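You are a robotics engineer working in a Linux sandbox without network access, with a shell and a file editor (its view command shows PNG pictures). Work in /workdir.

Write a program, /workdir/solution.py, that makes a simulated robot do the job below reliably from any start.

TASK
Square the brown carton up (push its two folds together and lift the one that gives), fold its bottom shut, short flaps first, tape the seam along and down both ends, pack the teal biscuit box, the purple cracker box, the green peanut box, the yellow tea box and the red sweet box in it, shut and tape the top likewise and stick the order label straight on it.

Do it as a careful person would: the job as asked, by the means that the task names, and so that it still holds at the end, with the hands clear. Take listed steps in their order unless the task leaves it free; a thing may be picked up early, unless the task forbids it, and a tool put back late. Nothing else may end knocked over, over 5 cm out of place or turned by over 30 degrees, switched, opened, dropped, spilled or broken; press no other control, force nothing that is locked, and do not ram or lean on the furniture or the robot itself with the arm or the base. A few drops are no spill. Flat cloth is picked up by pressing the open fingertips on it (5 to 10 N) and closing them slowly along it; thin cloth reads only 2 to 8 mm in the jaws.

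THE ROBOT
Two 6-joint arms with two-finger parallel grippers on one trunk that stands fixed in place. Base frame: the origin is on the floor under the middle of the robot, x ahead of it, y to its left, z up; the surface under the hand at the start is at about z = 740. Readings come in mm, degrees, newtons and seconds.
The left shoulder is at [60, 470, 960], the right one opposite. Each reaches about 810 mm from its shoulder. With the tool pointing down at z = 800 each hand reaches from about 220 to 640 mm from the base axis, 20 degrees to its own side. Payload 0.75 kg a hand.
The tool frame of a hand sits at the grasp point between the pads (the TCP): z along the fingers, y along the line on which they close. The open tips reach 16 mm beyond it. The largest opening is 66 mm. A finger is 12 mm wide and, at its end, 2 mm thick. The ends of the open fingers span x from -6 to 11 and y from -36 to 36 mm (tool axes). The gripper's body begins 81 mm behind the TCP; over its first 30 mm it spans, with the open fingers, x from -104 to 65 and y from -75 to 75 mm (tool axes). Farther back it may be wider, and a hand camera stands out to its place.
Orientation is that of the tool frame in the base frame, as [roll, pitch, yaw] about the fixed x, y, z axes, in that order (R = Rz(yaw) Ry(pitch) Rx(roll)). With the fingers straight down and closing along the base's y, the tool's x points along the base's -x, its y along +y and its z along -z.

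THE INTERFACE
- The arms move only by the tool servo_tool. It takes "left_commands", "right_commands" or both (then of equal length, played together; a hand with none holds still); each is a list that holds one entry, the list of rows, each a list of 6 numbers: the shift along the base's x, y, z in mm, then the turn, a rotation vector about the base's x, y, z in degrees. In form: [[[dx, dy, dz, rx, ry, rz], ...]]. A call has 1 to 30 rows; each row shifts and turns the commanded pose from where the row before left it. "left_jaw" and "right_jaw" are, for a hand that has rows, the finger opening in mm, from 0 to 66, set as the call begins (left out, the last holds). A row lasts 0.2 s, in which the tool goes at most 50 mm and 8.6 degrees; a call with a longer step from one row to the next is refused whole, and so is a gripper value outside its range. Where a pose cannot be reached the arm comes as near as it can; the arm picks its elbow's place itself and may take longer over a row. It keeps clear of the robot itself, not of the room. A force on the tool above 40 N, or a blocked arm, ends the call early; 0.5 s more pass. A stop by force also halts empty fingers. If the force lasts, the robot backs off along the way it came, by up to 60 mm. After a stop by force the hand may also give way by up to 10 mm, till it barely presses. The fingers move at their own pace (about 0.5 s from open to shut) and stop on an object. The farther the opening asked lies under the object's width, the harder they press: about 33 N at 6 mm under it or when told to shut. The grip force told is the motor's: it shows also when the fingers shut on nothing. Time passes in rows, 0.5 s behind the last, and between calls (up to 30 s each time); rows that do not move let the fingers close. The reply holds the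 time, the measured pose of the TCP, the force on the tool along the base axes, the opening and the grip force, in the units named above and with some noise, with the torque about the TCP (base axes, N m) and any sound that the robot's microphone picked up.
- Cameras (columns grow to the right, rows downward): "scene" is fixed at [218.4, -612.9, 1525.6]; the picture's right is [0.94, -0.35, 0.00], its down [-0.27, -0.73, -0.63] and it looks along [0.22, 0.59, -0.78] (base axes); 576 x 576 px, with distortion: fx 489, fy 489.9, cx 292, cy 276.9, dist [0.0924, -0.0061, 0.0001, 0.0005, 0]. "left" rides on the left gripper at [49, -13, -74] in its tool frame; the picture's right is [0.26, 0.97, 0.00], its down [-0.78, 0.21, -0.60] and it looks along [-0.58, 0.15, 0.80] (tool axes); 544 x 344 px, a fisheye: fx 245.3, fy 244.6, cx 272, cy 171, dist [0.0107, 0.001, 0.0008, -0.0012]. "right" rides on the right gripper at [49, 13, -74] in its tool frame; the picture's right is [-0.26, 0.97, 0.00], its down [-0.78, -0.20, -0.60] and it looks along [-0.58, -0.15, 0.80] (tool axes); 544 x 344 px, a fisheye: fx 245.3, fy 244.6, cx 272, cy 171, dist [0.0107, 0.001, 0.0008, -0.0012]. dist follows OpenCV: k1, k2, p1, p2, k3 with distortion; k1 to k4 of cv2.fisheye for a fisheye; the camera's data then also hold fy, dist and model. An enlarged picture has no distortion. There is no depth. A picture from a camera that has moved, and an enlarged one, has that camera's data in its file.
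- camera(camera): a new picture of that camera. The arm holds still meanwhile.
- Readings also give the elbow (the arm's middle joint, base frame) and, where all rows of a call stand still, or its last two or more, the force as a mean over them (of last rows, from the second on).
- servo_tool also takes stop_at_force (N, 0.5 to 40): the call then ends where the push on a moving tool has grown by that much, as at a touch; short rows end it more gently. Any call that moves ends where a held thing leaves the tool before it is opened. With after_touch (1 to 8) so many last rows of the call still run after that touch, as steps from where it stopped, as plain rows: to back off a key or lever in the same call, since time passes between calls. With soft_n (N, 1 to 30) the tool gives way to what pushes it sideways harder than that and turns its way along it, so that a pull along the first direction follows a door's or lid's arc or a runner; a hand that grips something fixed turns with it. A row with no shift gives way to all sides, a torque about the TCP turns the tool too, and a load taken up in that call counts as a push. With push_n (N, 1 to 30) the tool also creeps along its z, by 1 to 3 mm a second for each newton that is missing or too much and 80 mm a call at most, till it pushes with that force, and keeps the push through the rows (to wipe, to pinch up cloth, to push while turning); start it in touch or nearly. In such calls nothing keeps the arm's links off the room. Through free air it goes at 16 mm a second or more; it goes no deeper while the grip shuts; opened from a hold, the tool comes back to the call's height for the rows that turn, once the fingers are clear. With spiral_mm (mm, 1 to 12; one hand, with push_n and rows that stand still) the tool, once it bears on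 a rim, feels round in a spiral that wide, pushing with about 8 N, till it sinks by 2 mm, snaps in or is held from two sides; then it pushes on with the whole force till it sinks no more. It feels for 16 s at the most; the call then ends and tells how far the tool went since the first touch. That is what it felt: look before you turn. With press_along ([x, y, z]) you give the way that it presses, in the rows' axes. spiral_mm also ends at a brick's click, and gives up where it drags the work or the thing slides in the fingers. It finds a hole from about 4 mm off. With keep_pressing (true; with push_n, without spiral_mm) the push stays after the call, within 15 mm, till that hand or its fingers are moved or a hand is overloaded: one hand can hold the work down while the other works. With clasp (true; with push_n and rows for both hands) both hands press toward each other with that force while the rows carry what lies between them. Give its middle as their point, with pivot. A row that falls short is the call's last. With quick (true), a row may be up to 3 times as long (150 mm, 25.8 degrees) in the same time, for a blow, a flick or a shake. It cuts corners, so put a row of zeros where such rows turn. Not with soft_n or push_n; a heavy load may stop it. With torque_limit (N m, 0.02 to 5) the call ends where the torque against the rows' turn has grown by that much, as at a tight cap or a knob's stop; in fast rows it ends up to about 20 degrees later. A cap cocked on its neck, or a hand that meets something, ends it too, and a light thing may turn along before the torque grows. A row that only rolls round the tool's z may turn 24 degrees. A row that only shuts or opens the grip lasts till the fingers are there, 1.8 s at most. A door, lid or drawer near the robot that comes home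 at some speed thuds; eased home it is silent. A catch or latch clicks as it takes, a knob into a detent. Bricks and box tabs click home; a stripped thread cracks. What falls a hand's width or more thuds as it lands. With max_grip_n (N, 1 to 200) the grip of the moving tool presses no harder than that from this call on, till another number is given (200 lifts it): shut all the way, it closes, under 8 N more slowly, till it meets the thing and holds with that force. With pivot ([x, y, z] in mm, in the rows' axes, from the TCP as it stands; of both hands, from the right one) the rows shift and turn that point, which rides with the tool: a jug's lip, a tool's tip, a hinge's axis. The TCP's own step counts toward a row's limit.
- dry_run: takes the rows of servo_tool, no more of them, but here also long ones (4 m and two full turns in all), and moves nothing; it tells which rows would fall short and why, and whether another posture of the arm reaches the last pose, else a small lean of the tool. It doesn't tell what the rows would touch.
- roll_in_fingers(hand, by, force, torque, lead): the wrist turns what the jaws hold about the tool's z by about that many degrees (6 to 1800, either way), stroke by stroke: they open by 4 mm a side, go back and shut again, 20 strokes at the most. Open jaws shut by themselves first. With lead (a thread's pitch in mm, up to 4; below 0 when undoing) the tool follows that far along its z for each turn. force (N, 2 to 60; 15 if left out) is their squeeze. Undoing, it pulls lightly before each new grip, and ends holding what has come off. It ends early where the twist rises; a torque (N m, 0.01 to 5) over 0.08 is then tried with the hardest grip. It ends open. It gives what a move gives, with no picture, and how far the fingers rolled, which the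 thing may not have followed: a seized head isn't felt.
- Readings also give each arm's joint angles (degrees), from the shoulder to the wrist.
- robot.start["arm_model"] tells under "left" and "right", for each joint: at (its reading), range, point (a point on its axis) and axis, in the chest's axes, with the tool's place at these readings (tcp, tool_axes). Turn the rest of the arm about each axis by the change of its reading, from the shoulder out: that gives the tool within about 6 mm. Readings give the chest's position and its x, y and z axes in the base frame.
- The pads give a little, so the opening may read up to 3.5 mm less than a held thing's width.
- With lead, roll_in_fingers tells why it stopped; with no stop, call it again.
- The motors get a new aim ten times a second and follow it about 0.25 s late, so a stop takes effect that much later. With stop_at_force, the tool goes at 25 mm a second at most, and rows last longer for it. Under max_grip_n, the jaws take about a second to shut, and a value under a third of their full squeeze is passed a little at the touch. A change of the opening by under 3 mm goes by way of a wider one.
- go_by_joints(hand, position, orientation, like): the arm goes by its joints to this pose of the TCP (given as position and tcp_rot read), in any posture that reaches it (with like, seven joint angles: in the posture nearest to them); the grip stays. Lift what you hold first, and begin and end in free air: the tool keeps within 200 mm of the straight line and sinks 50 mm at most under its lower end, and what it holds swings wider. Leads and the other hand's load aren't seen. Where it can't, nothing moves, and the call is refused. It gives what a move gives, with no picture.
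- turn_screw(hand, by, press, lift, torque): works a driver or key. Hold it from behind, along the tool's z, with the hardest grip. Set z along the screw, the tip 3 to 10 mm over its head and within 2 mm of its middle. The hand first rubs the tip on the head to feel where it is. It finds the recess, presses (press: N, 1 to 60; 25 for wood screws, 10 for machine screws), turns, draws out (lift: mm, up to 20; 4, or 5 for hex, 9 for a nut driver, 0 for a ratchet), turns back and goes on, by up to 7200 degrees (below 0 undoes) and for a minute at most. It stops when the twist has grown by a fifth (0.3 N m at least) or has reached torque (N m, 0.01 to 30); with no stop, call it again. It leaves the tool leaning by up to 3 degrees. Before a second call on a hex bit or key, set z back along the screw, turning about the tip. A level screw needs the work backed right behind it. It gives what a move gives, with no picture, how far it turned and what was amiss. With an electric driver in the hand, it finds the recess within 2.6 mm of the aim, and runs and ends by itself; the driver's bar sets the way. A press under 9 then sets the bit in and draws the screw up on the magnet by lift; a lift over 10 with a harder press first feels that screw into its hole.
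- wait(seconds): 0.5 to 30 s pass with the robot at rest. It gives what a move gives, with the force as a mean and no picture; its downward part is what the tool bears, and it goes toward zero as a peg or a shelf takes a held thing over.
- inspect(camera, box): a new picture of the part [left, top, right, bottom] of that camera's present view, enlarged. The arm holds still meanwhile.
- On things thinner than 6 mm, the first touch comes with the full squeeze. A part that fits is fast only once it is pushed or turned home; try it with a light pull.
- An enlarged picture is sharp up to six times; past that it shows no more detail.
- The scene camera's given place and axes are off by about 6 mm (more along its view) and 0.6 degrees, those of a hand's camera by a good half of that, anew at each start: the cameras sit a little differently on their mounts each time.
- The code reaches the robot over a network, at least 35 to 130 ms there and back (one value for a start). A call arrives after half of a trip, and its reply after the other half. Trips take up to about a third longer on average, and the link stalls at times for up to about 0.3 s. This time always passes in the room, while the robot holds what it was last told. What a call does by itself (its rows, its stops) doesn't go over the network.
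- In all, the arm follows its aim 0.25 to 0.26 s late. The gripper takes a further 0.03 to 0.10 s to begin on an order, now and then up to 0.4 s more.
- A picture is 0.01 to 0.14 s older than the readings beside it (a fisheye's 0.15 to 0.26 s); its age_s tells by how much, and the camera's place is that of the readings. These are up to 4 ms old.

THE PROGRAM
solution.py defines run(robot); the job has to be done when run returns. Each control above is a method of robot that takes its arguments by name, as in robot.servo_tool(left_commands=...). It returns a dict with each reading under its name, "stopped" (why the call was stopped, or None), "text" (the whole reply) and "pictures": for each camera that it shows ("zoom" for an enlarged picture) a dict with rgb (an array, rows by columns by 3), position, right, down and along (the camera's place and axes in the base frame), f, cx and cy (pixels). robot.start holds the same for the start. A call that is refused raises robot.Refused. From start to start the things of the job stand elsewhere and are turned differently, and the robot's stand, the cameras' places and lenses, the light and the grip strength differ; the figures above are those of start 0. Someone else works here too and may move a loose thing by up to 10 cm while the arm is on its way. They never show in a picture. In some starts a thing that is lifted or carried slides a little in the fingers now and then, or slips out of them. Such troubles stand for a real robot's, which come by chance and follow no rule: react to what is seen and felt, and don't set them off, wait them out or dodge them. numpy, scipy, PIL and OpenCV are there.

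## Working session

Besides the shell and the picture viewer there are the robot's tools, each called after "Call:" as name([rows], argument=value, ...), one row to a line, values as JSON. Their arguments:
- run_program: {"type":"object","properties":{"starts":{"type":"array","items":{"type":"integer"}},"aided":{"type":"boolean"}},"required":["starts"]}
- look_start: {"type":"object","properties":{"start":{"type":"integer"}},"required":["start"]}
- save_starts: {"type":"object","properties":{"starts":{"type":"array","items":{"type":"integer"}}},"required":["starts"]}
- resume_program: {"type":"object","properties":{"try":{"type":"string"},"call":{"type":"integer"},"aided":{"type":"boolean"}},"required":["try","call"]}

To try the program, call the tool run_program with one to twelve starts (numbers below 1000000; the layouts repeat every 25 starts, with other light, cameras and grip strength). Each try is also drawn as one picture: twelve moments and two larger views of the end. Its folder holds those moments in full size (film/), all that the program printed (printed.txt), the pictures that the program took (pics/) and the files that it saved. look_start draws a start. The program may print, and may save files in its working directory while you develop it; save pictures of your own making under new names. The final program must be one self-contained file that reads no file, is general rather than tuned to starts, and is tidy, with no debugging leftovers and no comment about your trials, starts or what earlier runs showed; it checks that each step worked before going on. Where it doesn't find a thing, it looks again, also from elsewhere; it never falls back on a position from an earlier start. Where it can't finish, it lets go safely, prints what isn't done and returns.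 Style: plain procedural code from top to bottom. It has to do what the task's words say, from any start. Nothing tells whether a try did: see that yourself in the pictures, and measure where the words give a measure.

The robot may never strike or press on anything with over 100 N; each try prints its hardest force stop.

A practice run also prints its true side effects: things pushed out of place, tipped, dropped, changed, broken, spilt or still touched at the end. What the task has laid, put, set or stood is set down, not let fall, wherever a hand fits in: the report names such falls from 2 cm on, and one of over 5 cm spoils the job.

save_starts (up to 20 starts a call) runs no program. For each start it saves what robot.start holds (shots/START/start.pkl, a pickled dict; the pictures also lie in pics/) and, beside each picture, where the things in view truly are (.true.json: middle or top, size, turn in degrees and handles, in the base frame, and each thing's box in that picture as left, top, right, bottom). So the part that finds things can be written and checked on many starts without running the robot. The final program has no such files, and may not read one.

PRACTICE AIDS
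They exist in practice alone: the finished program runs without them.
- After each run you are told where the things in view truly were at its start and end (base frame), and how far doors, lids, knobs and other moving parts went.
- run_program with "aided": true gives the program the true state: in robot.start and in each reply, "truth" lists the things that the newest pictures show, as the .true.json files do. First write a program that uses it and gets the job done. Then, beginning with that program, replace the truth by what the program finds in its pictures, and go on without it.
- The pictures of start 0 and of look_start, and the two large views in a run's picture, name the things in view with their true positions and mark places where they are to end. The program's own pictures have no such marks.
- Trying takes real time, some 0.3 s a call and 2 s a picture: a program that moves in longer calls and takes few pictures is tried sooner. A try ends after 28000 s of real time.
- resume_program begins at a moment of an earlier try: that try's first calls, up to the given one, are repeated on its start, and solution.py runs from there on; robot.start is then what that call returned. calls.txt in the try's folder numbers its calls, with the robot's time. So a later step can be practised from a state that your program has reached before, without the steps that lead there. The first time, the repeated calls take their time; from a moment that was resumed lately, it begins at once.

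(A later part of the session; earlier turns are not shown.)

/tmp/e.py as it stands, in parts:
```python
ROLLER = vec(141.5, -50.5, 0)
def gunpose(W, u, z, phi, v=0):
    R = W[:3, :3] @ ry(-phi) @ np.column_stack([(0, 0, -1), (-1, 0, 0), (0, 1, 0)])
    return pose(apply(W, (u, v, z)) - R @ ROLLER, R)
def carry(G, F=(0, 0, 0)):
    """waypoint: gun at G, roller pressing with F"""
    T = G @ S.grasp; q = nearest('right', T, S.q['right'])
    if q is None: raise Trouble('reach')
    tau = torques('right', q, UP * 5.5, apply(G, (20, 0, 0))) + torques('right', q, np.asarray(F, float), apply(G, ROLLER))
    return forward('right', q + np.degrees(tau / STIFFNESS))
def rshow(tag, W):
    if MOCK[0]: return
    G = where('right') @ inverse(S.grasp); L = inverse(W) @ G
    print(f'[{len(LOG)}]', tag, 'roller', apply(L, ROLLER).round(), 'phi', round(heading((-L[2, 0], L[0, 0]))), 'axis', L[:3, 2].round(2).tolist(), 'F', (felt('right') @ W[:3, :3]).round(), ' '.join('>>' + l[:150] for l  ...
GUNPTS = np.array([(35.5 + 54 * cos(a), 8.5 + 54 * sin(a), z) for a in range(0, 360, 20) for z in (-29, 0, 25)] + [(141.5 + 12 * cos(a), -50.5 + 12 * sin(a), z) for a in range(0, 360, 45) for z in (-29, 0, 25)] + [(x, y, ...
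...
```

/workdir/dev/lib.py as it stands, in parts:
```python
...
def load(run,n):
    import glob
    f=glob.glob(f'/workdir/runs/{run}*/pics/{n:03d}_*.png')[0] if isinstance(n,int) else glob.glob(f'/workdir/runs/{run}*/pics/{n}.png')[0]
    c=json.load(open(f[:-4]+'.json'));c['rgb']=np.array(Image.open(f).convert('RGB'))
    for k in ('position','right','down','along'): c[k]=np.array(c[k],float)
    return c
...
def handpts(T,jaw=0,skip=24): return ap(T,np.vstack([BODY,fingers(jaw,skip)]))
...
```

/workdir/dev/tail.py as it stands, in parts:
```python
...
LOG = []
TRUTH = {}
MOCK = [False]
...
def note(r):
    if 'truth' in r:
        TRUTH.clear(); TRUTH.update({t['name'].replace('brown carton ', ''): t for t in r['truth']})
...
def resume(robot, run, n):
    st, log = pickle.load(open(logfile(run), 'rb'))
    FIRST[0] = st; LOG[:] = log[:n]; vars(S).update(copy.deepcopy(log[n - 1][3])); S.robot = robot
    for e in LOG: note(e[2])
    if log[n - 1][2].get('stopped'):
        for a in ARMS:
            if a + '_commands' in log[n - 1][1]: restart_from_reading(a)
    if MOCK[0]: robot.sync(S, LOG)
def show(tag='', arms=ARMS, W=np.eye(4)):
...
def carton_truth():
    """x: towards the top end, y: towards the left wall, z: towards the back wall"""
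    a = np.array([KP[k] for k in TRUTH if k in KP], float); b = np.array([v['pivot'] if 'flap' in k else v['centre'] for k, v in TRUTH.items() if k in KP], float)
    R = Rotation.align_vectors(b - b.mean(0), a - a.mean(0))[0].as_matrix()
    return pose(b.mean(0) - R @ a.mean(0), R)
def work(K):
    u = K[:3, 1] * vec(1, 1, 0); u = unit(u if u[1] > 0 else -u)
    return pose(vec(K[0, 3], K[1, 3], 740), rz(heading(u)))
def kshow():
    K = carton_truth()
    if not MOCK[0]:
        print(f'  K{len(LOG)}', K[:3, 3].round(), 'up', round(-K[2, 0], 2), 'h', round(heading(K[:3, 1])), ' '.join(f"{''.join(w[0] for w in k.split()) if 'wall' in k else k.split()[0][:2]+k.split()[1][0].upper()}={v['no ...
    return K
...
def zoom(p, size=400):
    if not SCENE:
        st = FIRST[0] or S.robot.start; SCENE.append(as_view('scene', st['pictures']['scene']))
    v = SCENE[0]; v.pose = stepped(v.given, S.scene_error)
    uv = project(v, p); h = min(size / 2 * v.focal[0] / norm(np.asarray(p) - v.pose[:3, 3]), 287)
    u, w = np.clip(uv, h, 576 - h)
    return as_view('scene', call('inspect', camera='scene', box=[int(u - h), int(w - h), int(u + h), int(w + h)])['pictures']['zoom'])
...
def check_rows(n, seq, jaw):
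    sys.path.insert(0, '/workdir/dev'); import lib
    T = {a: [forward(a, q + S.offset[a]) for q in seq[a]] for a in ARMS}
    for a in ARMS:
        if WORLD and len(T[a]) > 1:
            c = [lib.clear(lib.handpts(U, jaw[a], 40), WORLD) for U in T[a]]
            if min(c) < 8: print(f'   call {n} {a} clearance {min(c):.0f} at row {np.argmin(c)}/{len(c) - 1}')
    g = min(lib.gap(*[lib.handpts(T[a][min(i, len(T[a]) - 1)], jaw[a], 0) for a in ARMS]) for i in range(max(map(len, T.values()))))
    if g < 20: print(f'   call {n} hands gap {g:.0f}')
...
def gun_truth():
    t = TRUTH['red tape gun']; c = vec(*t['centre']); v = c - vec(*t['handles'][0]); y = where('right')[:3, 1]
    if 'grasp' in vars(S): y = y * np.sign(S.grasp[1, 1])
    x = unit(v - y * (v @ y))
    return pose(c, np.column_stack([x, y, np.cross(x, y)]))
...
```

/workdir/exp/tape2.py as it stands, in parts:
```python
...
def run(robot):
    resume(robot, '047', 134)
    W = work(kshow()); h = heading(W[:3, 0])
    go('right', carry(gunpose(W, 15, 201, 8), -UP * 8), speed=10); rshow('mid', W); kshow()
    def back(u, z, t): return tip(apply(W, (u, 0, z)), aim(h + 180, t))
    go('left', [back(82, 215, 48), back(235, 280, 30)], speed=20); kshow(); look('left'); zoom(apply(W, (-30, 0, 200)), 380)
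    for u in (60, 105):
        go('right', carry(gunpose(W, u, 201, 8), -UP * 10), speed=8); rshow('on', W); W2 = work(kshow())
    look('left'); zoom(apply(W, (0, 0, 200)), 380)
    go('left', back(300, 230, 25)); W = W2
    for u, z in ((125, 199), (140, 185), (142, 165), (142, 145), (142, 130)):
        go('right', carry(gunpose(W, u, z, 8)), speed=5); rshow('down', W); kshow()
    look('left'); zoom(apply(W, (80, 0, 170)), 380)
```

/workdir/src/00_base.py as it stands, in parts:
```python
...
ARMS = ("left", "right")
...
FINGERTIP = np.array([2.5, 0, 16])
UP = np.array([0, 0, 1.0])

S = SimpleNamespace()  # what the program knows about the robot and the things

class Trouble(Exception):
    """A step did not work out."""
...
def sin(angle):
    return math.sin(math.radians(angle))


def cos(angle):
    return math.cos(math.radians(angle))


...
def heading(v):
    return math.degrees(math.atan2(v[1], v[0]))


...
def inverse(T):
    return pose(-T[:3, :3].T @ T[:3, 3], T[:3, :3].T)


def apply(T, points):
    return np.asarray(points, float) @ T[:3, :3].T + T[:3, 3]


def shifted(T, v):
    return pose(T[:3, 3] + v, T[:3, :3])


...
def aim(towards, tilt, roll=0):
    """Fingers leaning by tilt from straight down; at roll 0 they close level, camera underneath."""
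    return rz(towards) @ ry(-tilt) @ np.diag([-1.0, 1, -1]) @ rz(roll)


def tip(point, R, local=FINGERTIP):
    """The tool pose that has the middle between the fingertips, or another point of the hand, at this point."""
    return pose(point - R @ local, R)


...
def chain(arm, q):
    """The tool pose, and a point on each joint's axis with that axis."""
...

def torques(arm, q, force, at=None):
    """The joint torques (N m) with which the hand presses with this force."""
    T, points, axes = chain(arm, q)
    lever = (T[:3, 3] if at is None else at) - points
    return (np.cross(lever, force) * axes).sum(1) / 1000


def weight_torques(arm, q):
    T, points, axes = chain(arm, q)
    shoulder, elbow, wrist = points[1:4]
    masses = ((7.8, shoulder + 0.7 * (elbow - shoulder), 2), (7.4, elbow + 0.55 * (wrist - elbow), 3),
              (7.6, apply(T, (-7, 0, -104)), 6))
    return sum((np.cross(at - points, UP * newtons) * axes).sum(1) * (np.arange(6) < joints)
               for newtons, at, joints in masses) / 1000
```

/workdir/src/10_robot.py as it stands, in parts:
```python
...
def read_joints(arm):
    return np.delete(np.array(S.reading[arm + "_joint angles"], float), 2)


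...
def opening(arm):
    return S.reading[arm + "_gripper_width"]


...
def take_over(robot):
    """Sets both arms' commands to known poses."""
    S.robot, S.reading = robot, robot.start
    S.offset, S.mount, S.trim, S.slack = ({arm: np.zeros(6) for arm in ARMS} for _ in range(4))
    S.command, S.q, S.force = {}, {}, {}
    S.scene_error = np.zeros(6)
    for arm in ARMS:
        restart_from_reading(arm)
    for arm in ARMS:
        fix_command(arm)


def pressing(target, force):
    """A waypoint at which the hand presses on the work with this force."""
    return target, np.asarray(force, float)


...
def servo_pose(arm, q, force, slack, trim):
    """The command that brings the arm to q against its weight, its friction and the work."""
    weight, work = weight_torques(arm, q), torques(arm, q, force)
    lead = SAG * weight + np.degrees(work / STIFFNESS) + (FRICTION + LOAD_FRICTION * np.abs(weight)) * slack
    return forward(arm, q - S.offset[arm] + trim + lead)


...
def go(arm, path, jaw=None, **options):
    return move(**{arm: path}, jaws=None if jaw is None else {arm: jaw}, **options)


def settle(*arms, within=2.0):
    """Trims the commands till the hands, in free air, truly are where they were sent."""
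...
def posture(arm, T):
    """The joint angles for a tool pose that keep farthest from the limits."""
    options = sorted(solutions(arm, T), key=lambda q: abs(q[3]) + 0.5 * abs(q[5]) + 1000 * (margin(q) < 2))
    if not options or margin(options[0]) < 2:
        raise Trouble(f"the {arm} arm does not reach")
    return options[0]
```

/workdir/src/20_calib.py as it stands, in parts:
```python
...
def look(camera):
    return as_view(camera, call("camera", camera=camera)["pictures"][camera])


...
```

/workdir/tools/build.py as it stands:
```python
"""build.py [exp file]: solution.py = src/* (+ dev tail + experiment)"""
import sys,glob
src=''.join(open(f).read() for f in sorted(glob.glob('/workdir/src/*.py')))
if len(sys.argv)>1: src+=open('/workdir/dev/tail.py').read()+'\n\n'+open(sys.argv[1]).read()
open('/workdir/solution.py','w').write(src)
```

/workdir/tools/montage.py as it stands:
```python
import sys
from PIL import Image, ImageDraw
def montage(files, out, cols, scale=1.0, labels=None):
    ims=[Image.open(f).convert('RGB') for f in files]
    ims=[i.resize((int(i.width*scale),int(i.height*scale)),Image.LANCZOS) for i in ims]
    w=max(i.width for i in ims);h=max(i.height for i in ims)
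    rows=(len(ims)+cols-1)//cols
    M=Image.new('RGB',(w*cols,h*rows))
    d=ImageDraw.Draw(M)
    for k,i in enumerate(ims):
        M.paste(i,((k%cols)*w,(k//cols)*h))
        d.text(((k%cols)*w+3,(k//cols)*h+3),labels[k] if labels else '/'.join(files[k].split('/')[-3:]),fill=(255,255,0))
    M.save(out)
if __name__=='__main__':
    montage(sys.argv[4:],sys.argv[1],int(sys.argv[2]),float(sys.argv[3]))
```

```bash
cd /workdir; sed -n 272,291p dev/lib.py; for r in 006 009 010 021 028; do echo "== $r"; sed -n '/^def run/,$p' runs/${r}_start2/solution.py | cut -c1-230; done
```

```text
    return pose(A(K[0,3],K[1,3],740),np.column_stack([u,np.cross(A(0,0,1),u),A(0,0,1)]))
def heading(v): return np.degrees(np.arctan2(v[1],v[0]))
def sc(a): return np.sin(np.radians(a)),np.cos(np.radians(a))
_show=Dev.show
def _show2(s,tag='',arms=('left','right')):
    s.r['text']='\n'.join(l for l in s.r['text'].split('\n') if not l.startswith('stops so far'));_show(s,tag,arms)
Dev.show=_show2
def grid(lo,hi,step=14):
    ax=[np.linspace(a,b,max(2,int(np.ceil((b-a)/step))+1)) for a,b in zip(lo,hi)]
    P=np.stack(np.meshgrid(*ax,indexing='ij'),-1).reshape(-1,3)
    return P[((P==lo)|(P==hi)).any(1)]
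BODY=np.vstack([grid((-20,-75,-105),(20,75,-81)),grid((-104,-21,-128),(-60,21,-84)),grid((-60,-15,-150),(-20,15,-120)),grid((25,-30,-108),(65,30,-76)),grid((-28,-36,-215),(28,36,-105),20)])
def fingers(jaw,skip=0):
    P=[]
    for d in np.arange(skip,98,8.):
        for s in (1,-1):
            for y in (jaw/2+.07*d,jaw/2+2+min(.42*d,28)):
                for x in (-3-min(.38*d,26),2.5,8+min(.27*d,19)): P.append((x,s*y,16-d))
    return np.array(P)
def handpts(T,jaw=0,skip=24): return ap(T,np.vstack([BODY,fingers(jaw,skip)]))
== 006
def run(robot):
    d=Dev(robot)
    RL=aim(-60,20);RR=aim(70,15)
    d.path(left=tip(A(434,180,800),RL),right=tip(A(434,-228,800),RR),lj=0,rj=0,tag='above')
    d.pic();d.carton()
    d.path(left=tip(A(434,180,760),RL),right=tip(A(434,-228,760),RR),v=10,tag='above')
    for z in (752,746,740,735):
        d.path(left=tip(A(434,180,z),RL),right=tip(A(434,-228,z),RR),v=3,hold=2,tag=f'z{z}')
    d.zoom(A(434,-228,760),200);d.zoom(A(434,180,760),200)
    d.path(left=tip(A(434,180,742),RL),right=tip(A(434,-228,742),RR),v=3,hold=2,tag=f'z')
    for k in range(1,7):
        d.path(left=tip(A(434,180-5*k,742),RL),right=tip(A(434,-228+5*k,742),RR),v=3,hold=2,tag=f'in{k}');d.carton()
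    d.zoom(A(434,-25,760),500);d.carton()
    d.save()
== 009
def run(robot):
    d=resume(robot,'006',10)
    RL=aim(-60,12);RR=aim(70,10)
    d.path(left=push('left',tip(A(436,178,742),RL),A(0,0,-5)),right=push('right',tip(A(436,-226,742),RR),A(0,0,-5)),v=8,hold=1,tag='dn')
    d.path(left=push('left',tip(A(436,161,742),RL),A(0,0,-5)),right=push('right',tip(A(436,-211,742),RR),A(0,0,-5)),v=8,hold=1,tag='dn')
    for f,h in ((5,0),(10,0),(15,0),(20,0),(25,0),(25,20),(30,20),(34,20)):
        d.path(left=push('left',tip(A(436,161,742),RL),A(0,-f,-6)),right=push('right',tip(A(436,-211,742+h),RR),A(0,f,-5 if h==0 else 0)),v=8,hold=1,tag=f'f{f}');d.carton()
        if d.r['stopped']: break
    d.zoom(A(434,-25,760),500);d.zoom(A(434,-210,760),150)
    d.save()
== 010
def run(robot):
    d=resume(robot,'009',15)
    RL=aim(-60,12);RR=aim(70,10)
    for f,h in ((15,15),(15,25),(15,40),(17,40),(17,60)):
        d.path(left=push('left',tip(A(436,161,742),RL),A(0,-15,-10)),right=push('right',tip(A(436,-211,742+h),RR),A(0,f,0)),v=8,hold=1,tag=f'f{f}');d.carton()
        if d.r['stopped']: break
    d.zoom(A(434,-25,760),500);d.zoom(A(434,-210,780),150)
    d.save()
== 021
def run(robot):
    d=resume(robot,'010',20)
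    def C(th,yB,r=150): t=np.radians(th);return A(434,yB-r*np.cos(t),745+r*np.sin(t))
    def at(c,R,back=12): return pose(c-R@A(-8,0,16-back),R)
    for th,f,tl,tr in ((30,10,12,5),(40,7,20,0),(50,5,28,-8),(60,4,35,-16),(70,4,40,-22),(82,3,40,-25)):
        yB=-205+150*np.cos(np.radians(th));yA=yB+220
        d.path(left=push('left',tip(A(436,yA+5,742),aim(-75,tl)),A(0,-f,-4)),right=push('right',at(C(th,yB),aim(80,tr)),A(0,f,-f*th/60)),v=8,hold=1,tag=th if th in(60,82) else None);d.carton();d.save()
        if wall(d)<th-17: d.zoom(A(434,-25,800),500);return
    R=aim(80,-25)
    d.path(right=push('right',at(C(88,yB),R),A(0,3,-14)),v=8,hold=1,tag='press');d.carton()
    d.zoom(A(434,-75,820),500);d.save()
    d.path(left=[tip(A(400,130,800),aim(-60,40)),tip(A(350,330,950),aim(-60,20))]);d.carton()
    for th in (100,115,130,145,160,172):
        d.path(right=push('right',at(C(th,yB),R),A(0,1,-12)),v=12,hold=1,tag=th if th in(115,172) else None);d.carton()
        if wall(d)<th-25: d.zoom(A(434,-25,800),500);return
    d.zoom(A(434,-25,800),500);d.save()
    for th in (150,130,110,90):
        d.path(right=at(C(th,yB),R,5),v=15);d.carton()
    d.path(right=at(C(90,yB)+A(0,-40,60),R));d.carton()
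    d.call('wait',seconds=5);d.zoom(A(434,-25,800),500);d.carton()
    d.save()
== 028
def run(robot):
    d=resume(robot,'021',28)
    def C(th,yB,r=152): t=np.radians(th);return A(436,yB-r*np.cos(t),745+r*np.sin(t))
    def at(c,R,back=12): return pose(c-R@A(-8,0,16-back),R)
    d.path(left=[tip(A(400,130,800),aim(-60,40)),tip(A(350,330,950),aim(-60,20))]);d.carton()
    for th,yB,tx in ((100,-175,0),(112,-180,8),(124,-185,16),(135,-190,20),(142,-195,20)):
        d.path(right=push('right',at(C(th,yB),ry(-tx)@aim(85,-27)),A(0,1,-10)),v=12,w=3,hold=1,tag=th if th>130 else None);d.carton()
        if wall(d)<th-25: d.zoom(A(434,-25,800),500);return
    d.call('wait',seconds=8);d.carton()
    for th,yB,tx in ((120,-195,15),(100,-195,10),(85,-195,10)):
        d.path(right=at(C(th,yB),ry(-tx)@aim(85,-25),8),v=12);d.carton()
    d.path(right=at(C(85,yB)+A(-30,-90,70),aim(70,0)));d.carton()
    d.call('wait',seconds=3);d.zoom(A(434,-75,800),500);d.carton()
```

```bash
cd /workdir; cat > exp/tape5.py <<'E'
def run(robot):
    resume(robot, '047', 128)
    W = work(kshow()); h = heading(W[:3, 0]); U, V = W[:3, 0], W[:3, 1]; B = V * 1.5
    def gs(tag):
        rshow(tag, W)
        if not MOCK[0]: t = TRUTH['red tape gun']; print('      gun', t['tilt'], 'roller', apply(inverse(W) @ gun_truth(), ROLLER), 'w', opening('right'))
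    go('right', [carry(gunpose(W, -135, 140, 8)), carry(gunpose(W, -125.5, 140, 8), U * 7)], speed=4, hold=3); gs('touch')
    for z in (152, 164, 176, 188):
        go('right', carry(gunpose(W, -125.5, z, 8), U * 7 + B), speed=5); gs('up')
    go('right', [carry(gunpose(W, -122, 199, 8), U * 3 + B), carry(gunpose(W, -112, 203, 8), B), carry(gunpose(W, -106, 201, 8), -UP * 5 + B)], speed=4); gs('over')
    for u in (-80, -40, 15):
        go('right', carry(gunpose(W, u, 201, 5), -UP * 7 + B), speed=8); gs('top')
    def back(u, z, t): return tip(apply(W, (u, 0, z)), aim(h + 180, t))
    go('left', [back(82, 215, 48), back(150, 230, 35), back(150, 60, 28)], speed=20)
    go('left', back(113, 50, 28), speed=10)
    go('left', pressing(back(45, 50, 30), -U * 2), speed=8); W = work(kshow()); gs('pushed')
    if MOCK[0]: W = shifted(W, -U * 68)
    h = heading(W[:3, 0]); U, V = W[:3, 0], W[:3, 1]
    def side(z): return tip(apply(W, (60, -62, 189 + z)), aim(h + 135, 58))
    go('left', [back(170, 60, 30), back(220, 220, 25), posture('left', side(60)), side(5)], jaw=0); go('left', pressing(side(0), -UP * 18), speed=8); show('side', ['left'], W); W = work(kshow())
    go('right', carry(gunpose(W, 100, 201, -50), -UP * 6 + B), speed=8, turn=5); gs('end'); W = work(kshow()); U = W[:3, 0]
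    go('right', [carry(gunpose(W, 113.5 + 12 * sin(a), 189 + 12 * cos(a), -50), -U * sin(a) * 4 - UP * cos(a) * 5 + B) for a in (0, 30, 60, 90)], speed=4); gs('round'); kshow()
    for z in (175, 163, 151, 139):
        go('right', carry(gunpose(W, 125.5, z, -50), -U * 6 + B), speed=5); gs('down'); kshow()
    for phi in (-42, -34, -26):
        go('right', carry(gunpose(W, 125.5, 139, phi), -U * 6 + B), speed=5); gs('tip')
    go('right', carry(gunpose(W, 165, 150, -26)), speed=8); gs('off')
    go('right', [carry(gunpose(W, 150, 250, -10)), carry(gunpose(W, -50, 300, 20))], speed=20); gs('away')
    go('left', [side(40), back(220, 280, 25)]); look('left')
    zoom(apply(W, (30, 0, 170)), 380)
E
python - <<'E'
s=open('/workdir/dev/tail.py').read()
s=s.replace("    g = min(lib.gap(*[lib.handpts(T[a][min(i, len(T[a]) - 1)], jaw[a], 0) for a in ARMS]) for i in range(max(map(len, T.values()))))",
"""    def pts(a, U): return np.vstack([lib.handpts(U, jaw[a], 0)] + ([apply(U @ inverse(S.grasp), GUNPTS)] if a == 'right' and 'grasp' in vars(S) else []))
    g = min(lib.gap(*[pts(a, T[a][min(i, len(T[a]) - 1)]) for a in ARMS]) for i in range(max(map(len, T.values()))))""")
open('/workdir/dev/tail.py','w').write(s)
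E
cat exp/common.py exp/tape5.py > /tmp/e.py; python tools/build.py /tmp/e.py; timeout 100 python tools/mock2.py 2>&1
```

```text
   call 140 hands gap 3
   call 141 hands gap 4
Traceback (most recent call last):
  File "/workdir/tools/mock2.py", line 36, in <module>
    R=Robot();g['run'](R);print('mock ok, time',round(R.t),'calls',R.n)
              ~~~~~~~~^^^
  File "/workdir/solution.py", line 696, in run
    go('right', carry(gunpose(W, 100, 201, -50), -UP * 6 + B), speed=8, turn=5); gs('end'); W = work(kshow()); U = W[:3, 0]
                ~~~~~^^^^^^^^^^^^^^^^^^^^^^^^^^^^^^^^^^^^^^^^
  File "/workdir/solution.py", line 663, in carry
    if q is None: raise Trouble('reach')
                  ^^^^^^^^^^^^^^^^^^^^^^
Trouble: reach
```

```bash
cd /workdir; python - <<'E'
s=open('exp/tape5.py').read()
s=s.replace("for u in (-80, -40, 15):","for u in (-90, -70, -50, -30):").replace("gunpose(W, u, 201, 5)","gunpose(W, u, 201, 8)")
s=s.replace("    if MOCK[0]: W = shifted(W, -U * 68)\n","    if MOCK[0]: K = shifted(carton_truth(), -U * 68); globals()['carton_truth'] = lambda: K; W = work(K)\n    go('right', carry(gunpose(W, 45, 201, 0), -UP * 7 + B), speed=8)\n")
open('exp/tape5.py','w').write(s)
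E
cat exp/common.py exp/tape5.py > /tmp/e.py; python tools/build.py /tmp/e.py; timeout 100 python tools/mock2.py 2>&1
```

```text
   call 142 hands gap 13
   call 143 hands gap 13
mock ok, time 61 calls 158
```

Call:
resume_program(try="047_start2", call=128, aided=true)

```text
start 2: the program crashed; ended at 250 s after 16 calls; force stops 4, the hardest at 52 N; side effects: order box back bottom is still touched; tape gun is still touched; picture: runs/051_start2/film.png
truly, at the start (base frame, mm): brown carton middle [434.0, 50.0, 742.0], turned -90.0 degrees; teal biscuit box middle [359.0, 225.0, 758.0], turned 2.0 degrees; brown carton inside top [384.0, 50.0, 818.0], turned -90.0 degrees; purple cracker box middle [319.0, 326.0, 760.0], turned 175.0 degrees; green peanut box middle [509.0, 253.0, 757.0], turned -135.0 degrees; yellow tea box middle [667.0, 123.0, 761.0], turned 96.0 degrees; red sweet box middle [606.0, 313.0, 753.0], turned -93.0 degrees; order label middle [649.0, -145.0, 815.0], turned -90.0 degrees; brown carton back bottom flap middle [340.0, -100.0, 751.0], turned to 0.0 degrees (shut 90.0, open 0.0); brown carton front bottom flap middle [340.0, 50.0, 742.0], turned to 0.0 degrees (shut 90.0, open 0.0); brown carton back wall middle [434.0, -100.0, 751.0], turned to 178.0 degrees (shut 90.0, open 0.0); brown carton left bottom flap middle [344.0, 85.0, 748.0], turned to 0.0 degrees (shut 90.0, open 0.0); brown carton left wall middle [434.0, 85.0, 748.0], turned to 2.0 degrees (shut 90.0, open 0.0); brown carton back top flap middle [528.0, -100.0, 751.0], turned to 0.0 degrees (shut 90.0, open 0.0); brown carton front top flap middle [528.0, 50.0, 742.0], turned to 0.0 degrees (shut 90.0, open 0.0); brown carton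 left top flap middle [524.0, 85.0, 748.0], turned to 0.0 degrees (shut 90.0, open 0.0)
truly, at the end (base frame, mm): brown carton middle [246.0, 76.0, 872.0], turned -84.0 degrees; brown carton inside top [322.0, 84.0, 921.0], turned -84.0 degrees; purple cracker box middle [319.0, 326.0, 760.0], turned 175.0 degrees; green peanut box middle [509.0, 253.0, 757.0], turned -135.0 degrees; yellow tea box middle [667.0, 123.0, 761.0], turned 96.0 degrees; red sweet box middle [606.0, 313.0, 753.0], turned -93.0 degrees; order label middle [649.0, -145.0, 815.0], turned -90.0 degrees; brown carton right bottom flap middle [332.0, 8.0, 919.0], turned to 96.4 degrees (shut 90.0, open 0.0); brown carton back bottom flap middle [361.0, 82.0, 927.0], turned to 90.0 degrees (shut 90.0, open 0.0); red tape gun middle [380.0, -105.0, 1048.0], turned -118.0 degrees; brown carton back wall middle [399.0, 86.0, 871.0], turned to 92.4 degrees (shut 90.0, open 0.0); brown carton right wall middle [334.0, -30.0, 871.0], turned to 87.6 degrees (shut 90.0, open 0.0); brown carton front bottom flap middle [284.0, 80.0, 927.0], turned to 90.0 degrees (shut 90.0, open 0.0); brown carton left bottom flap middle [313.0, 154.0, 923.0], turned to 89.7 degrees (shut 90.0, open 0.0); brown carton right top flap middle [334.0, -30.0, 781.0], turned to 0.0 degrees (shut 90.0, open 0.0); brown carton left wall middle [311.0, 192.0, 872.0], turned to 87.6 degrees (shut 90.0, open 0.0)
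truly, parts that move: brown carton back bottom flap turns from 90 (shut) to 0 (open) degrees: 0 at the start, 0 to 90.5 on the way, 90 at the end; brown carton front bottom flap turns from 90 (shut) to 0 (open) degrees: 0 at the start, 0 to 90.4 on the way, 90 at the end; brown carton back wall turns from 90 (shut) to 0 (open) degrees: 178 at the start, 92.2 to 178 on the way, 92.4 at the end; brown carton left bottom flap turns from 90 (shut) to 0 (open) degrees: 0 at the start, 0 to 91.6 on the way, 89.7 at the end; brown carton left wall turns from 90 (shut) to 0 (open) degrees: 2 at the start, 2 to 87.8 on the way, 87.6 at the end; brown carton back top flap turns from 90 (shut) to 0 (open) degrees: 0 at the start, 0 to 1 on the way, 1 at the end; brown carton front top flap turns from 90 (shut) to 0 (open) degrees: 0 at the start, 0 to 0 on the way, 0 at the end; brown carton left top flap turns from 90 (shut) to 0 (open) degrees: 0 at the start, 0 to 0 on the way, -0 at the end
77.9] w 22.8
[133] up roller [-106.    2.  190.] phi 9 axis [-0.04, 1.0, -0.0] F [-4. -0. -9.] 
      gun 90 roller [-110.6    3.2  189.8] w 22.8
[134] over roller [-122.    3.  192.] phi 6 axis [-0.0, 1.0, 0.01] F [-5. -7. -1.] >>heard: rip
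      gun 89 roller [-121.8    5.5  189.9] w 21.6
[135] top roller [-122.    8.  187.] phi 4 axis [-0.02, 1.0, 0.02] F [ -8. -12.   1.] >>heard: rip
      gun 88 roller [-122.7   10.1  185.8] w 21.8
[136] top roller [-106.    9.  185.] phi 4 axis [-0.02, 1.0, 0.02] F [ -9. -12.   0.] 
      gun 88 roller [-111.    10.9  184. ] w 23.0
[137] top roller [-102.    8.  184.] phi 2 axis [-0.03, 1.0, 0.02] F [-10. -13.   1.] 
      gun 89 roller [-105.6   10.   184.3] w 23.0
[138] top roller [-82.   6. 184.] phi 1 axis [-0.04, 1.0, 0.02] F [-9. -8. -2.] 
      gun 83 roller [-92.5  12.3 184.9] w 25.2
  [139] STOP stopped in row 14 (left hand): the force on the tool passed its limit at 41 N (the readings are from after the stop); the commanded pose is now the measured one
  [140] STOP stopped in row 9 (left hand): the force on the tool passed its limit at 40 N (the readings are from after the stop); the commanded pose is now the measured one
  [141] STOP stopped in row 12 (left hand): the force on the tool passed its limit at 40 N (the readings are from after the stop); the commanded pose is now the measured one
  K141 [379. -76. 871.] up 1.0 h 118 baB=90 bw=93 frB=90 leB=90 riB=96
[141] pushed roller [-111.    7.  181.] phi 3 axis [-0.14, 0.99, 0.05] F [-1.  5. -5.] 
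      gun 85 roller [-115.3   14.8  176.2] w 22.8
  [143] STOP stopped in row 6 (left hand): the force on the tool passed its limit at 52 N (the readings are from after the stop); the commanded pose is now the measured one
[144] side |L [ 55 -59 195] e[-5  3  6] r1 F[ 7  4 20] w0
  K144 [323.  81. 871.] up 1.0 h 95 baB=90 bw=92 frB=90 leB=90 riB=96
Traceback (most recent call last):
  File "solution.py", line 697, in run
    go('right', carry(gunpose(W, 100, 201, -50), -UP * 6 + B), speed=8, turn=5); gs('end'); W = work(kshow()); U = W[:3, 0]
                ~~~~~^^^^^^^^^^^^^^^^^^^^^^^^^^^^^^^^^^^^^^^^
  File "solution.py", line 663, in carry
    if q is None: raise Trouble('reach')
                  ^^^^^^^^^^^^^^^^^^^^^^
<run_path>.Trouble: reach
```

```bash
cd /workdir; head -14 runs/051_start2/printed.txt | cut -c1-200; python tools/montage.py view/m.png 3 1 runs/051_start2/film/0[3-5]*.png
```

```text
  K128 [ 399. -112.  871.] up 1.0 h 125 baB=90 bw=92 frB=90 leB=92 riB=96
[129] touch roller [-110.   -1.  144.] phi 9 axis [-0.03, 1.0, -0.01] F [-6. -5. -6.] >>heard: rip
      gun 90 roller [-114.    -0.1  144.8] w 22.8
[130] up roller [-107.    1.  152.] phi 9 axis [-0.03, 1.0, -0.0] F [ -6.  -4. -10.] 
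      gun 90 roller [-111.9    2.4  151.9] w 22.8
[131] up roller [-107.   -0.  165.] phi 9 axis [-0.03, 1.0, -0.0] F [ -5.  -2. -10.] >>heard: rip
      gun 90 roller [-112.4    2.2  164.9] w 22.8
[132] up roller [-107.    1.  177.] phi 9 axis [-0.03, 1.0, -0.0] F [ -6.  -3. -10.] >>heard: rip
      gun 90 roller [-111.9    1.9  177.9] w 22.8
[133] up roller [-106.    2.  190.] phi 9 axis [-0.04, 1.0, -0.0] F [-4. -0. -9.] 
      gun 90 roller [-110.6    3.2  189.8] w 22.8
[134] over roller [-122.    3.  192.] phi 6 axis [-0.0, 1.0, 0.01] F [-5. -7. -1.] >>heard: rip
      gun 89 roller [-121.8    5.5  189.9] w 21.6
[135] top roller [-122.    8.  187.] phi 4 axis [-0.02, 1.0, 0.02] F [ -8. -12.   1.] >>heard: rip
```

View /workdir/runs/051_start2/film.png

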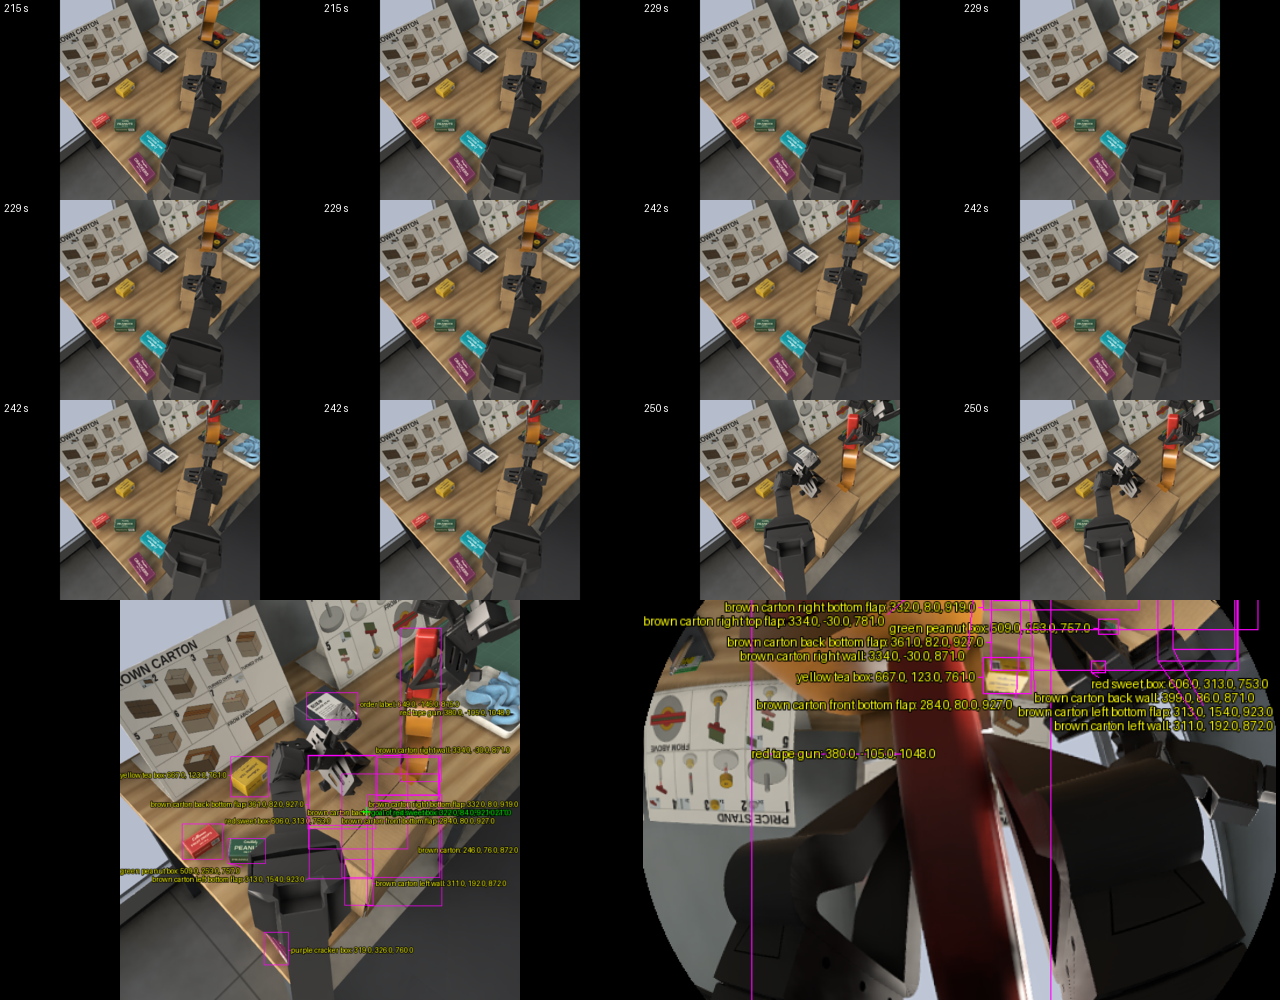

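```bash
cd /workdir
python - <<'E'
s=open('src/10_robot.py').read()
s=s.replace("""    S.offset, S.mount, S.trim, S.slack = ({arm: np.zeros(6) for arm in ARMS} for _ in range(4))
""","""    S.offset, S.mount, S.trim, S.slack = ({arm: np.zeros(6) for arm in ARMS} for _ in range(4))
    S.load = dict.fromkeys(ARMS, EMPTY)
""")
s=s.replace("""    weight, work = weight_torques(arm, q), torques(arm, q, force)
""","""    load = S.load[arm]
    weight = weight_torques(arm, q)
    work = torques(arm, q, force, load.contact) + torques(arm, q, UP * load.weight, load.centre)
""")
open('src/10_robot.py','w').write(s)
s=open('src/00_base.py').read()
s=s.replace('''def torques(arm, q, force, at=None):
    """The joint torques (N m) with which the hand presses with this force."""
    T, points, axes = chain(arm, q)
    lever = (T[:3, 3] if at is None else at) - points
    return (np.cross(lever, force) * axes).sum(1) / 1000
''','''def torques(arm, q, force, local):
    """The joint torques (N m) with which a point of the hand presses with this force."""
    T, points, axes = chain(arm, q)
    return (np.cross(apply(T, local) - points, force) * axes).sum(1) / 1000
''')
s=s.replace('''UP = np.array([0, 0, 1.0])
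''','''UP = np.array([0, 0, 1.0])
EMPTY = SimpleNamespace(weight=0, centre=np.zeros(3), contact=FINGERTIP)  # the load of an empty hand
''')
open('src/00_base.py','w').write(s)
s=open('dev/tail.py').read()
s=s.replace("    for e in LOG: note(e[2])\n","    for e in LOG: note(e[2])\n    vars(S).setdefault('load', dict.fromkeys(ARMS, EMPTY))\n")
open('dev/tail.py','w').write(s)
s=open('exp/common.py').read()
a=s.index('def carry');b=s.index('def rshow')
s=s[:a]+'''def carry(G, F=(0, 0, 0)): return pressing(G @ S.grasp, F)
def load_gun(): S.load['right'] = SimpleNamespace(weight=5.5, centre=apply(inverse(S.grasp), (20, 0, 0)), contact=apply(inverse(S.grasp), ROLLER))
'''+s[b:]
open('exp/common.py','w').write(s)
E
cat > exp/tape6.py <<'E'
def run(robot):
    resume(robot, '047', 128); load_gun(); S.q['right'] = read_joints('right') + S.offset['right']
    W = work(kshow()); h = heading(W[:3, 0]); U, V = W[:3, 0], W[:3, 1]; B = V * 1.0
    def gs(tag):
        rshow(tag, W)
        if not MOCK[0]: t = TRUTH['red tape gun']; print('      gun', t['tilt'], 'roller', apply(inverse(W) @ gun_truth(), ROLLER), 'w', opening('right'))
    def at(u, z, phi, F=(0, 0, 0)): return carry(gunpose(W, u, z, phi), F)
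    def roll(path, **k):
        if go('right', path, **k): raise Trouble('stopped')
    def left(path, **k):
        if go('left', path, **k): raise Trouble('stopped')
    roll([at(-135, 143, 8), at(-125.5, 143, 8, U * 7)], speed=4, hold=2); gs('touch')
    roll(at(-125.5, 182, 8, U * 7), speed=5); gs('up')
    roll([at(-130, 186, 8), at(-128, 209, 8), at(-110, 209, 8)], speed=6); gs('hop'); settle('right'); gs('settled')
    roll(at(-110, 201, 8, -UP * 6), speed=4, hold=1); gs('down')
    roll(at(-50, 201, 8, -UP * 7 + B), speed=8); gs('top')
    if not MOCK[0] and apply(inverse(W) @ gun_truth(), ROLLER)[0] < -80: return
    def back(u, z, t): return tip(apply(W, (u, 0, z)), aim(h + 180, t))
    left([back(82, 215, 48), back(150, 230, 35), back(150, 60, 28)], speed=20)
    left(back(113, 50, 28), speed=10)
    left(pressing(back(45, 50, 30), -U * 2), speed=8); W = work(kshow()); gs('pushed')
    if MOCK[0]: K = shifted(carton_truth(), -U * 68); globals()['carton_truth'] = lambda: K; W = work(K)
    h = heading(W[:3, 0]); U, V = W[:3, 0], W[:3, 1]
    roll(at(45, 201, 0, -UP * 7 + B), speed=8); gs('top')
    def side(z): return tip(apply(W, (60, -62, 189 + z)), aim(h + 130, 58))
    left([back(170, 60, 30), back(220, 220, 25), posture('left', side(60)), side(5)], jaw=0); left(pressing(side(0), -UP * 18), speed=8); show('side', ['left'], W); W = work(kshow())
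    roll(at(108, 201, -50, -UP * 6 + B), speed=8, turn=5); gs('end'); W = work(kshow()); U = W[:3, 0]
    roll([at(112, 206, -50), at(132, 204, -50), at(132, 182, -50)], speed=6); gs('hop'); settle('right'); gs('settled')
    roll(at(125.5, 182, -50, -U * 6), speed=4, hold=1); gs('touch'); kshow()
    for z in (168, 154, 140):
        roll(at(125.5, z, -50, -U * 6 + B), speed=5); gs('down')
    for phi in (-42, -34, -26):
        roll(at(125.5, 140, phi, -U * 6 + B), speed=5); gs('tip')
    roll(at(165, 150, -26), speed=8); gs('off'); kshow()
    roll([at(150, 250, -10), at(-50, 300, 20)], speed=20); gs('away')
    left([side(40), back(220, 280, 25)]); look('left')
    zoom(apply(W, (30, 0, 170)), 380)
E
cat exp/common.py exp/tape6.py > /tmp/e.py; python tools/build.py /tmp/e.py; timeout 100 python tools/mock2.py 2>&1
```

```text
   call 137 hands gap 13
   call 138 hands gap 13
mock ok, time 55 calls 153
```

Call:
resume_program(try="047_start2", call=128, aided=true)

```text
start 2: the program ran to its end; ended at 230 s after 8 calls; force stops 0; side effects: order box back bottom is still touched; order box front bottom is still touched; tape gun is still touched; picture: runs/052_start2/film.png
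truly, at the start (base frame, mm): brown carton middle [434.0, 50.0, 742.0], turned -90.0 degrees; teal biscuit box middle [359.0, 225.0, 758.0], turned 2.0 degrees; brown carton inside top [384.0, 50.0, 818.0], turned -90.0 degrees; purple cracker box middle [319.0, 326.0, 760.0], turned 175.0 degrees; green peanut box middle [509.0, 253.0, 757.0], turned -135.0 degrees; yellow tea box middle [667.0, 123.0, 761.0], turned 96.0 degrees; red sweet box middle [606.0, 313.0, 753.0], turned -93.0 degrees; order label middle [649.0, -145.0, 815.0], turned -90.0 degrees; brown carton back bottom flap middle [340.0, -100.0, 751.0], turned to 0.0 degrees (shut 90.0, open 0.0); brown carton front bottom flap middle [340.0, 50.0, 742.0], turned to 0.0 degrees (shut 90.0, open 0.0); brown carton back wall middle [434.0, -100.0, 751.0], turned to 178.0 degrees (shut 90.0, open 0.0); brown carton left bottom flap middle [344.0, 85.0, 748.0], turned to 0.0 degrees (shut 90.0, open 0.0); brown carton left wall middle [434.0, 85.0, 748.0], turned to 2.0 degrees (shut 90.0, open 0.0); brown carton back top flap middle [528.0, -100.0, 751.0], turned to 0.0 degrees (shut 90.0, open 0.0); brown carton front top flap middle [528.0, 50.0, 742.0], turned to 0.0 degrees (shut 90.0, open 0.0); brown carton left top flap middle [524.0, 85.0, 748.0], turned to 0.0 degrees (shut 90.0, open 0.0)
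truly, at the end (base frame, mm): brown carton middle [334.0, -152.0, 874.0], turned -55.0 degrees; teal biscuit box middle [356.0, 227.0, 758.0], turned 3.0 degrees; brown carton inside top [396.0, -106.0, 923.0], turned -55.0 degrees; purple cracker box middle [319.0, 326.0, 760.0], turned 175.0 degrees; green peanut box middle [509.0, 253.0, 757.0], turned -135.0 degrees; yellow tea box middle [667.0, 123.0, 761.0], turned 96.0 degrees; red sweet box middle [606.0, 313.0, 753.0], turned -93.0 degrees; order label middle [649.0, -145.0, 815.0], turned -90.0 degrees; brown carton left bottom flap middle [354.0, -49.0, 923.0], turned to 91.6 degrees (shut 90.0, open 0.0); brown carton left wall middle [333.0, -18.0, 871.0], turned to 87.8 degrees (shut 90.0, open 0.0); red tape gun middle [487.0, -248.0, 1060.0], turned -81.0 degrees; brown carton front bottom flap middle [364.0, -128.0, 929.0], turned to 90.4 degrees (shut 90.0, open 0.0); brown carton back bottom flap middle [430.0, -88.0, 929.0], turned to 90.5 degrees (shut 90.0, open 0.0); brown carton back wall middle [462.0, -67.0, 874.0], turned to 92.2 degrees (shut 90.0, open 0.0); brown carton right bottom flap middle [441.0, -168.0, 923.0], turned to 95.9 degrees (shut 90.0, open 0.0); brown carton left top flap middle [335.0, -20.0, 781.0], turned to -0.0 degrees (shut 90.0, open 0.0)
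truly, parts that move: brown carton back bottom flap turns from 90 (shut) to 0 (open) degrees: 0 at the start, 0 to 90.5 on the way, 90.5 at the end; brown carton front bottom flap turns from 90 (shut) to 0 (open) degrees: 0 at the start, 0 to 90.4 on the way, 90.4 at the end; brown carton back wall turns from 90 (shut) to 0 (open) degrees: 178 at the start, 92.2 to 178 on the way, 92.2 at the end; brown carton left bottom flap turns from 90 (shut) to 0 (open) degrees: 0 at the start, 0 to 91.6 on the way, 91.6 at the end; brown carton left wall turns from 90 (shut) to 0 (open) degrees: 2 at the start, 2 to 87.8 on the way, 87.8 at the end; brown carton back top flap turns from 90 (shut) to 0 (open) degrees: 0 at the start, 0 to 0 on the way, 0 at the end; brown carton front top flap turns from 90 (shut) to 0 (open) degrees: 0 at the start, 0 to 0 on the way, 0 at the end; brown carton left top flap turns from 90 (shut) to 0 (open) degrees: 0 at the start, 0 to 0 on the way, -0 at the end
  K128 [ 399. -112.  871.] up 1.0 h 125 baB=90 bw=92 frB=90 leB=92 riB=96
[129] touch roller [-109.   -3.  146.] phi 8 axis [-0.02, 1.0, -0.01] F [ -7. -10.  -4.] >>heard: rip
      gun 90 roller [-113.3   -0.6  146.3] w 22.8
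[130] up roller [-105.   -2.  186.] phi 9 axis [-0.04, 1.0, -0.01] F [-5. -2. -9.] >>heard: rip
      gun 90 roller [-110.2   -1.   185.8] w 23.0
[131] hop roller [-107.   -3.  211.] phi 8 axis [0.0, 1.0, -0.01] F [ -3. -11.  -1.] 
      gun 90 roller [-107.2   -1.3  209.1] w 21.6
[134] settled roller [-111.   -1.  209.] phi 8 axis [-0.0, 1.0, -0.0] F [ 3.  6. -8.] 
      gun 90 roller [-111.6    0.7  207.6] w 21.6
[135] down roller [-121.    5.  194.] phi 7 axis [-0.01, 1.0, 0.01] F [-1. -0.  2.] >>heard: rip
      gun 89 roller [-121.1    5.5  192.3] w 21.6
[136] top roller [-102.    9.  181.] phi 2 axis [-0.03, 1.0, 0.02] F [-9. -8. -3.] >>heard: rip
      gun 88 roller [-106.6    9.8  180.5] w 23.0
```

```bash
cd /workdir; python - <<'E'
s=open('exp/tape6.py').read()
a=s.index("    roll([at(-135, 143, 8)");b=s.index("    roll(at(-50, 201")
s=s[:a]+"    roll(at(-101, 209, 8), speed=4); settle('right'); gs('settled')\n    roll(at(-101, 201, 8, -UP * 6), speed=4, hold=1); gs('down')\n"+s[b:]
s=s.replace("resume(robot, '047', 128); load_gun(); S.q['right'] = read_joints('right') + S.offset['right']","resume(robot, '052', 134)").replace("at(108, 201, -50","at(104, 201, -50").replace("at(112, 206, -50)","at(106, 207, -50)")
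open('exp/tape7.py','w').write(s)
E
cat exp/common.py exp/tape7.py > /tmp/e.py; python tools/build.py /tmp/e.py; timeout 100 python tools/mock2.py 2>&1
```

```text
   call 141 hands gap 14
   call 142 hands gap 14
mock ok, time 50 calls 157
```

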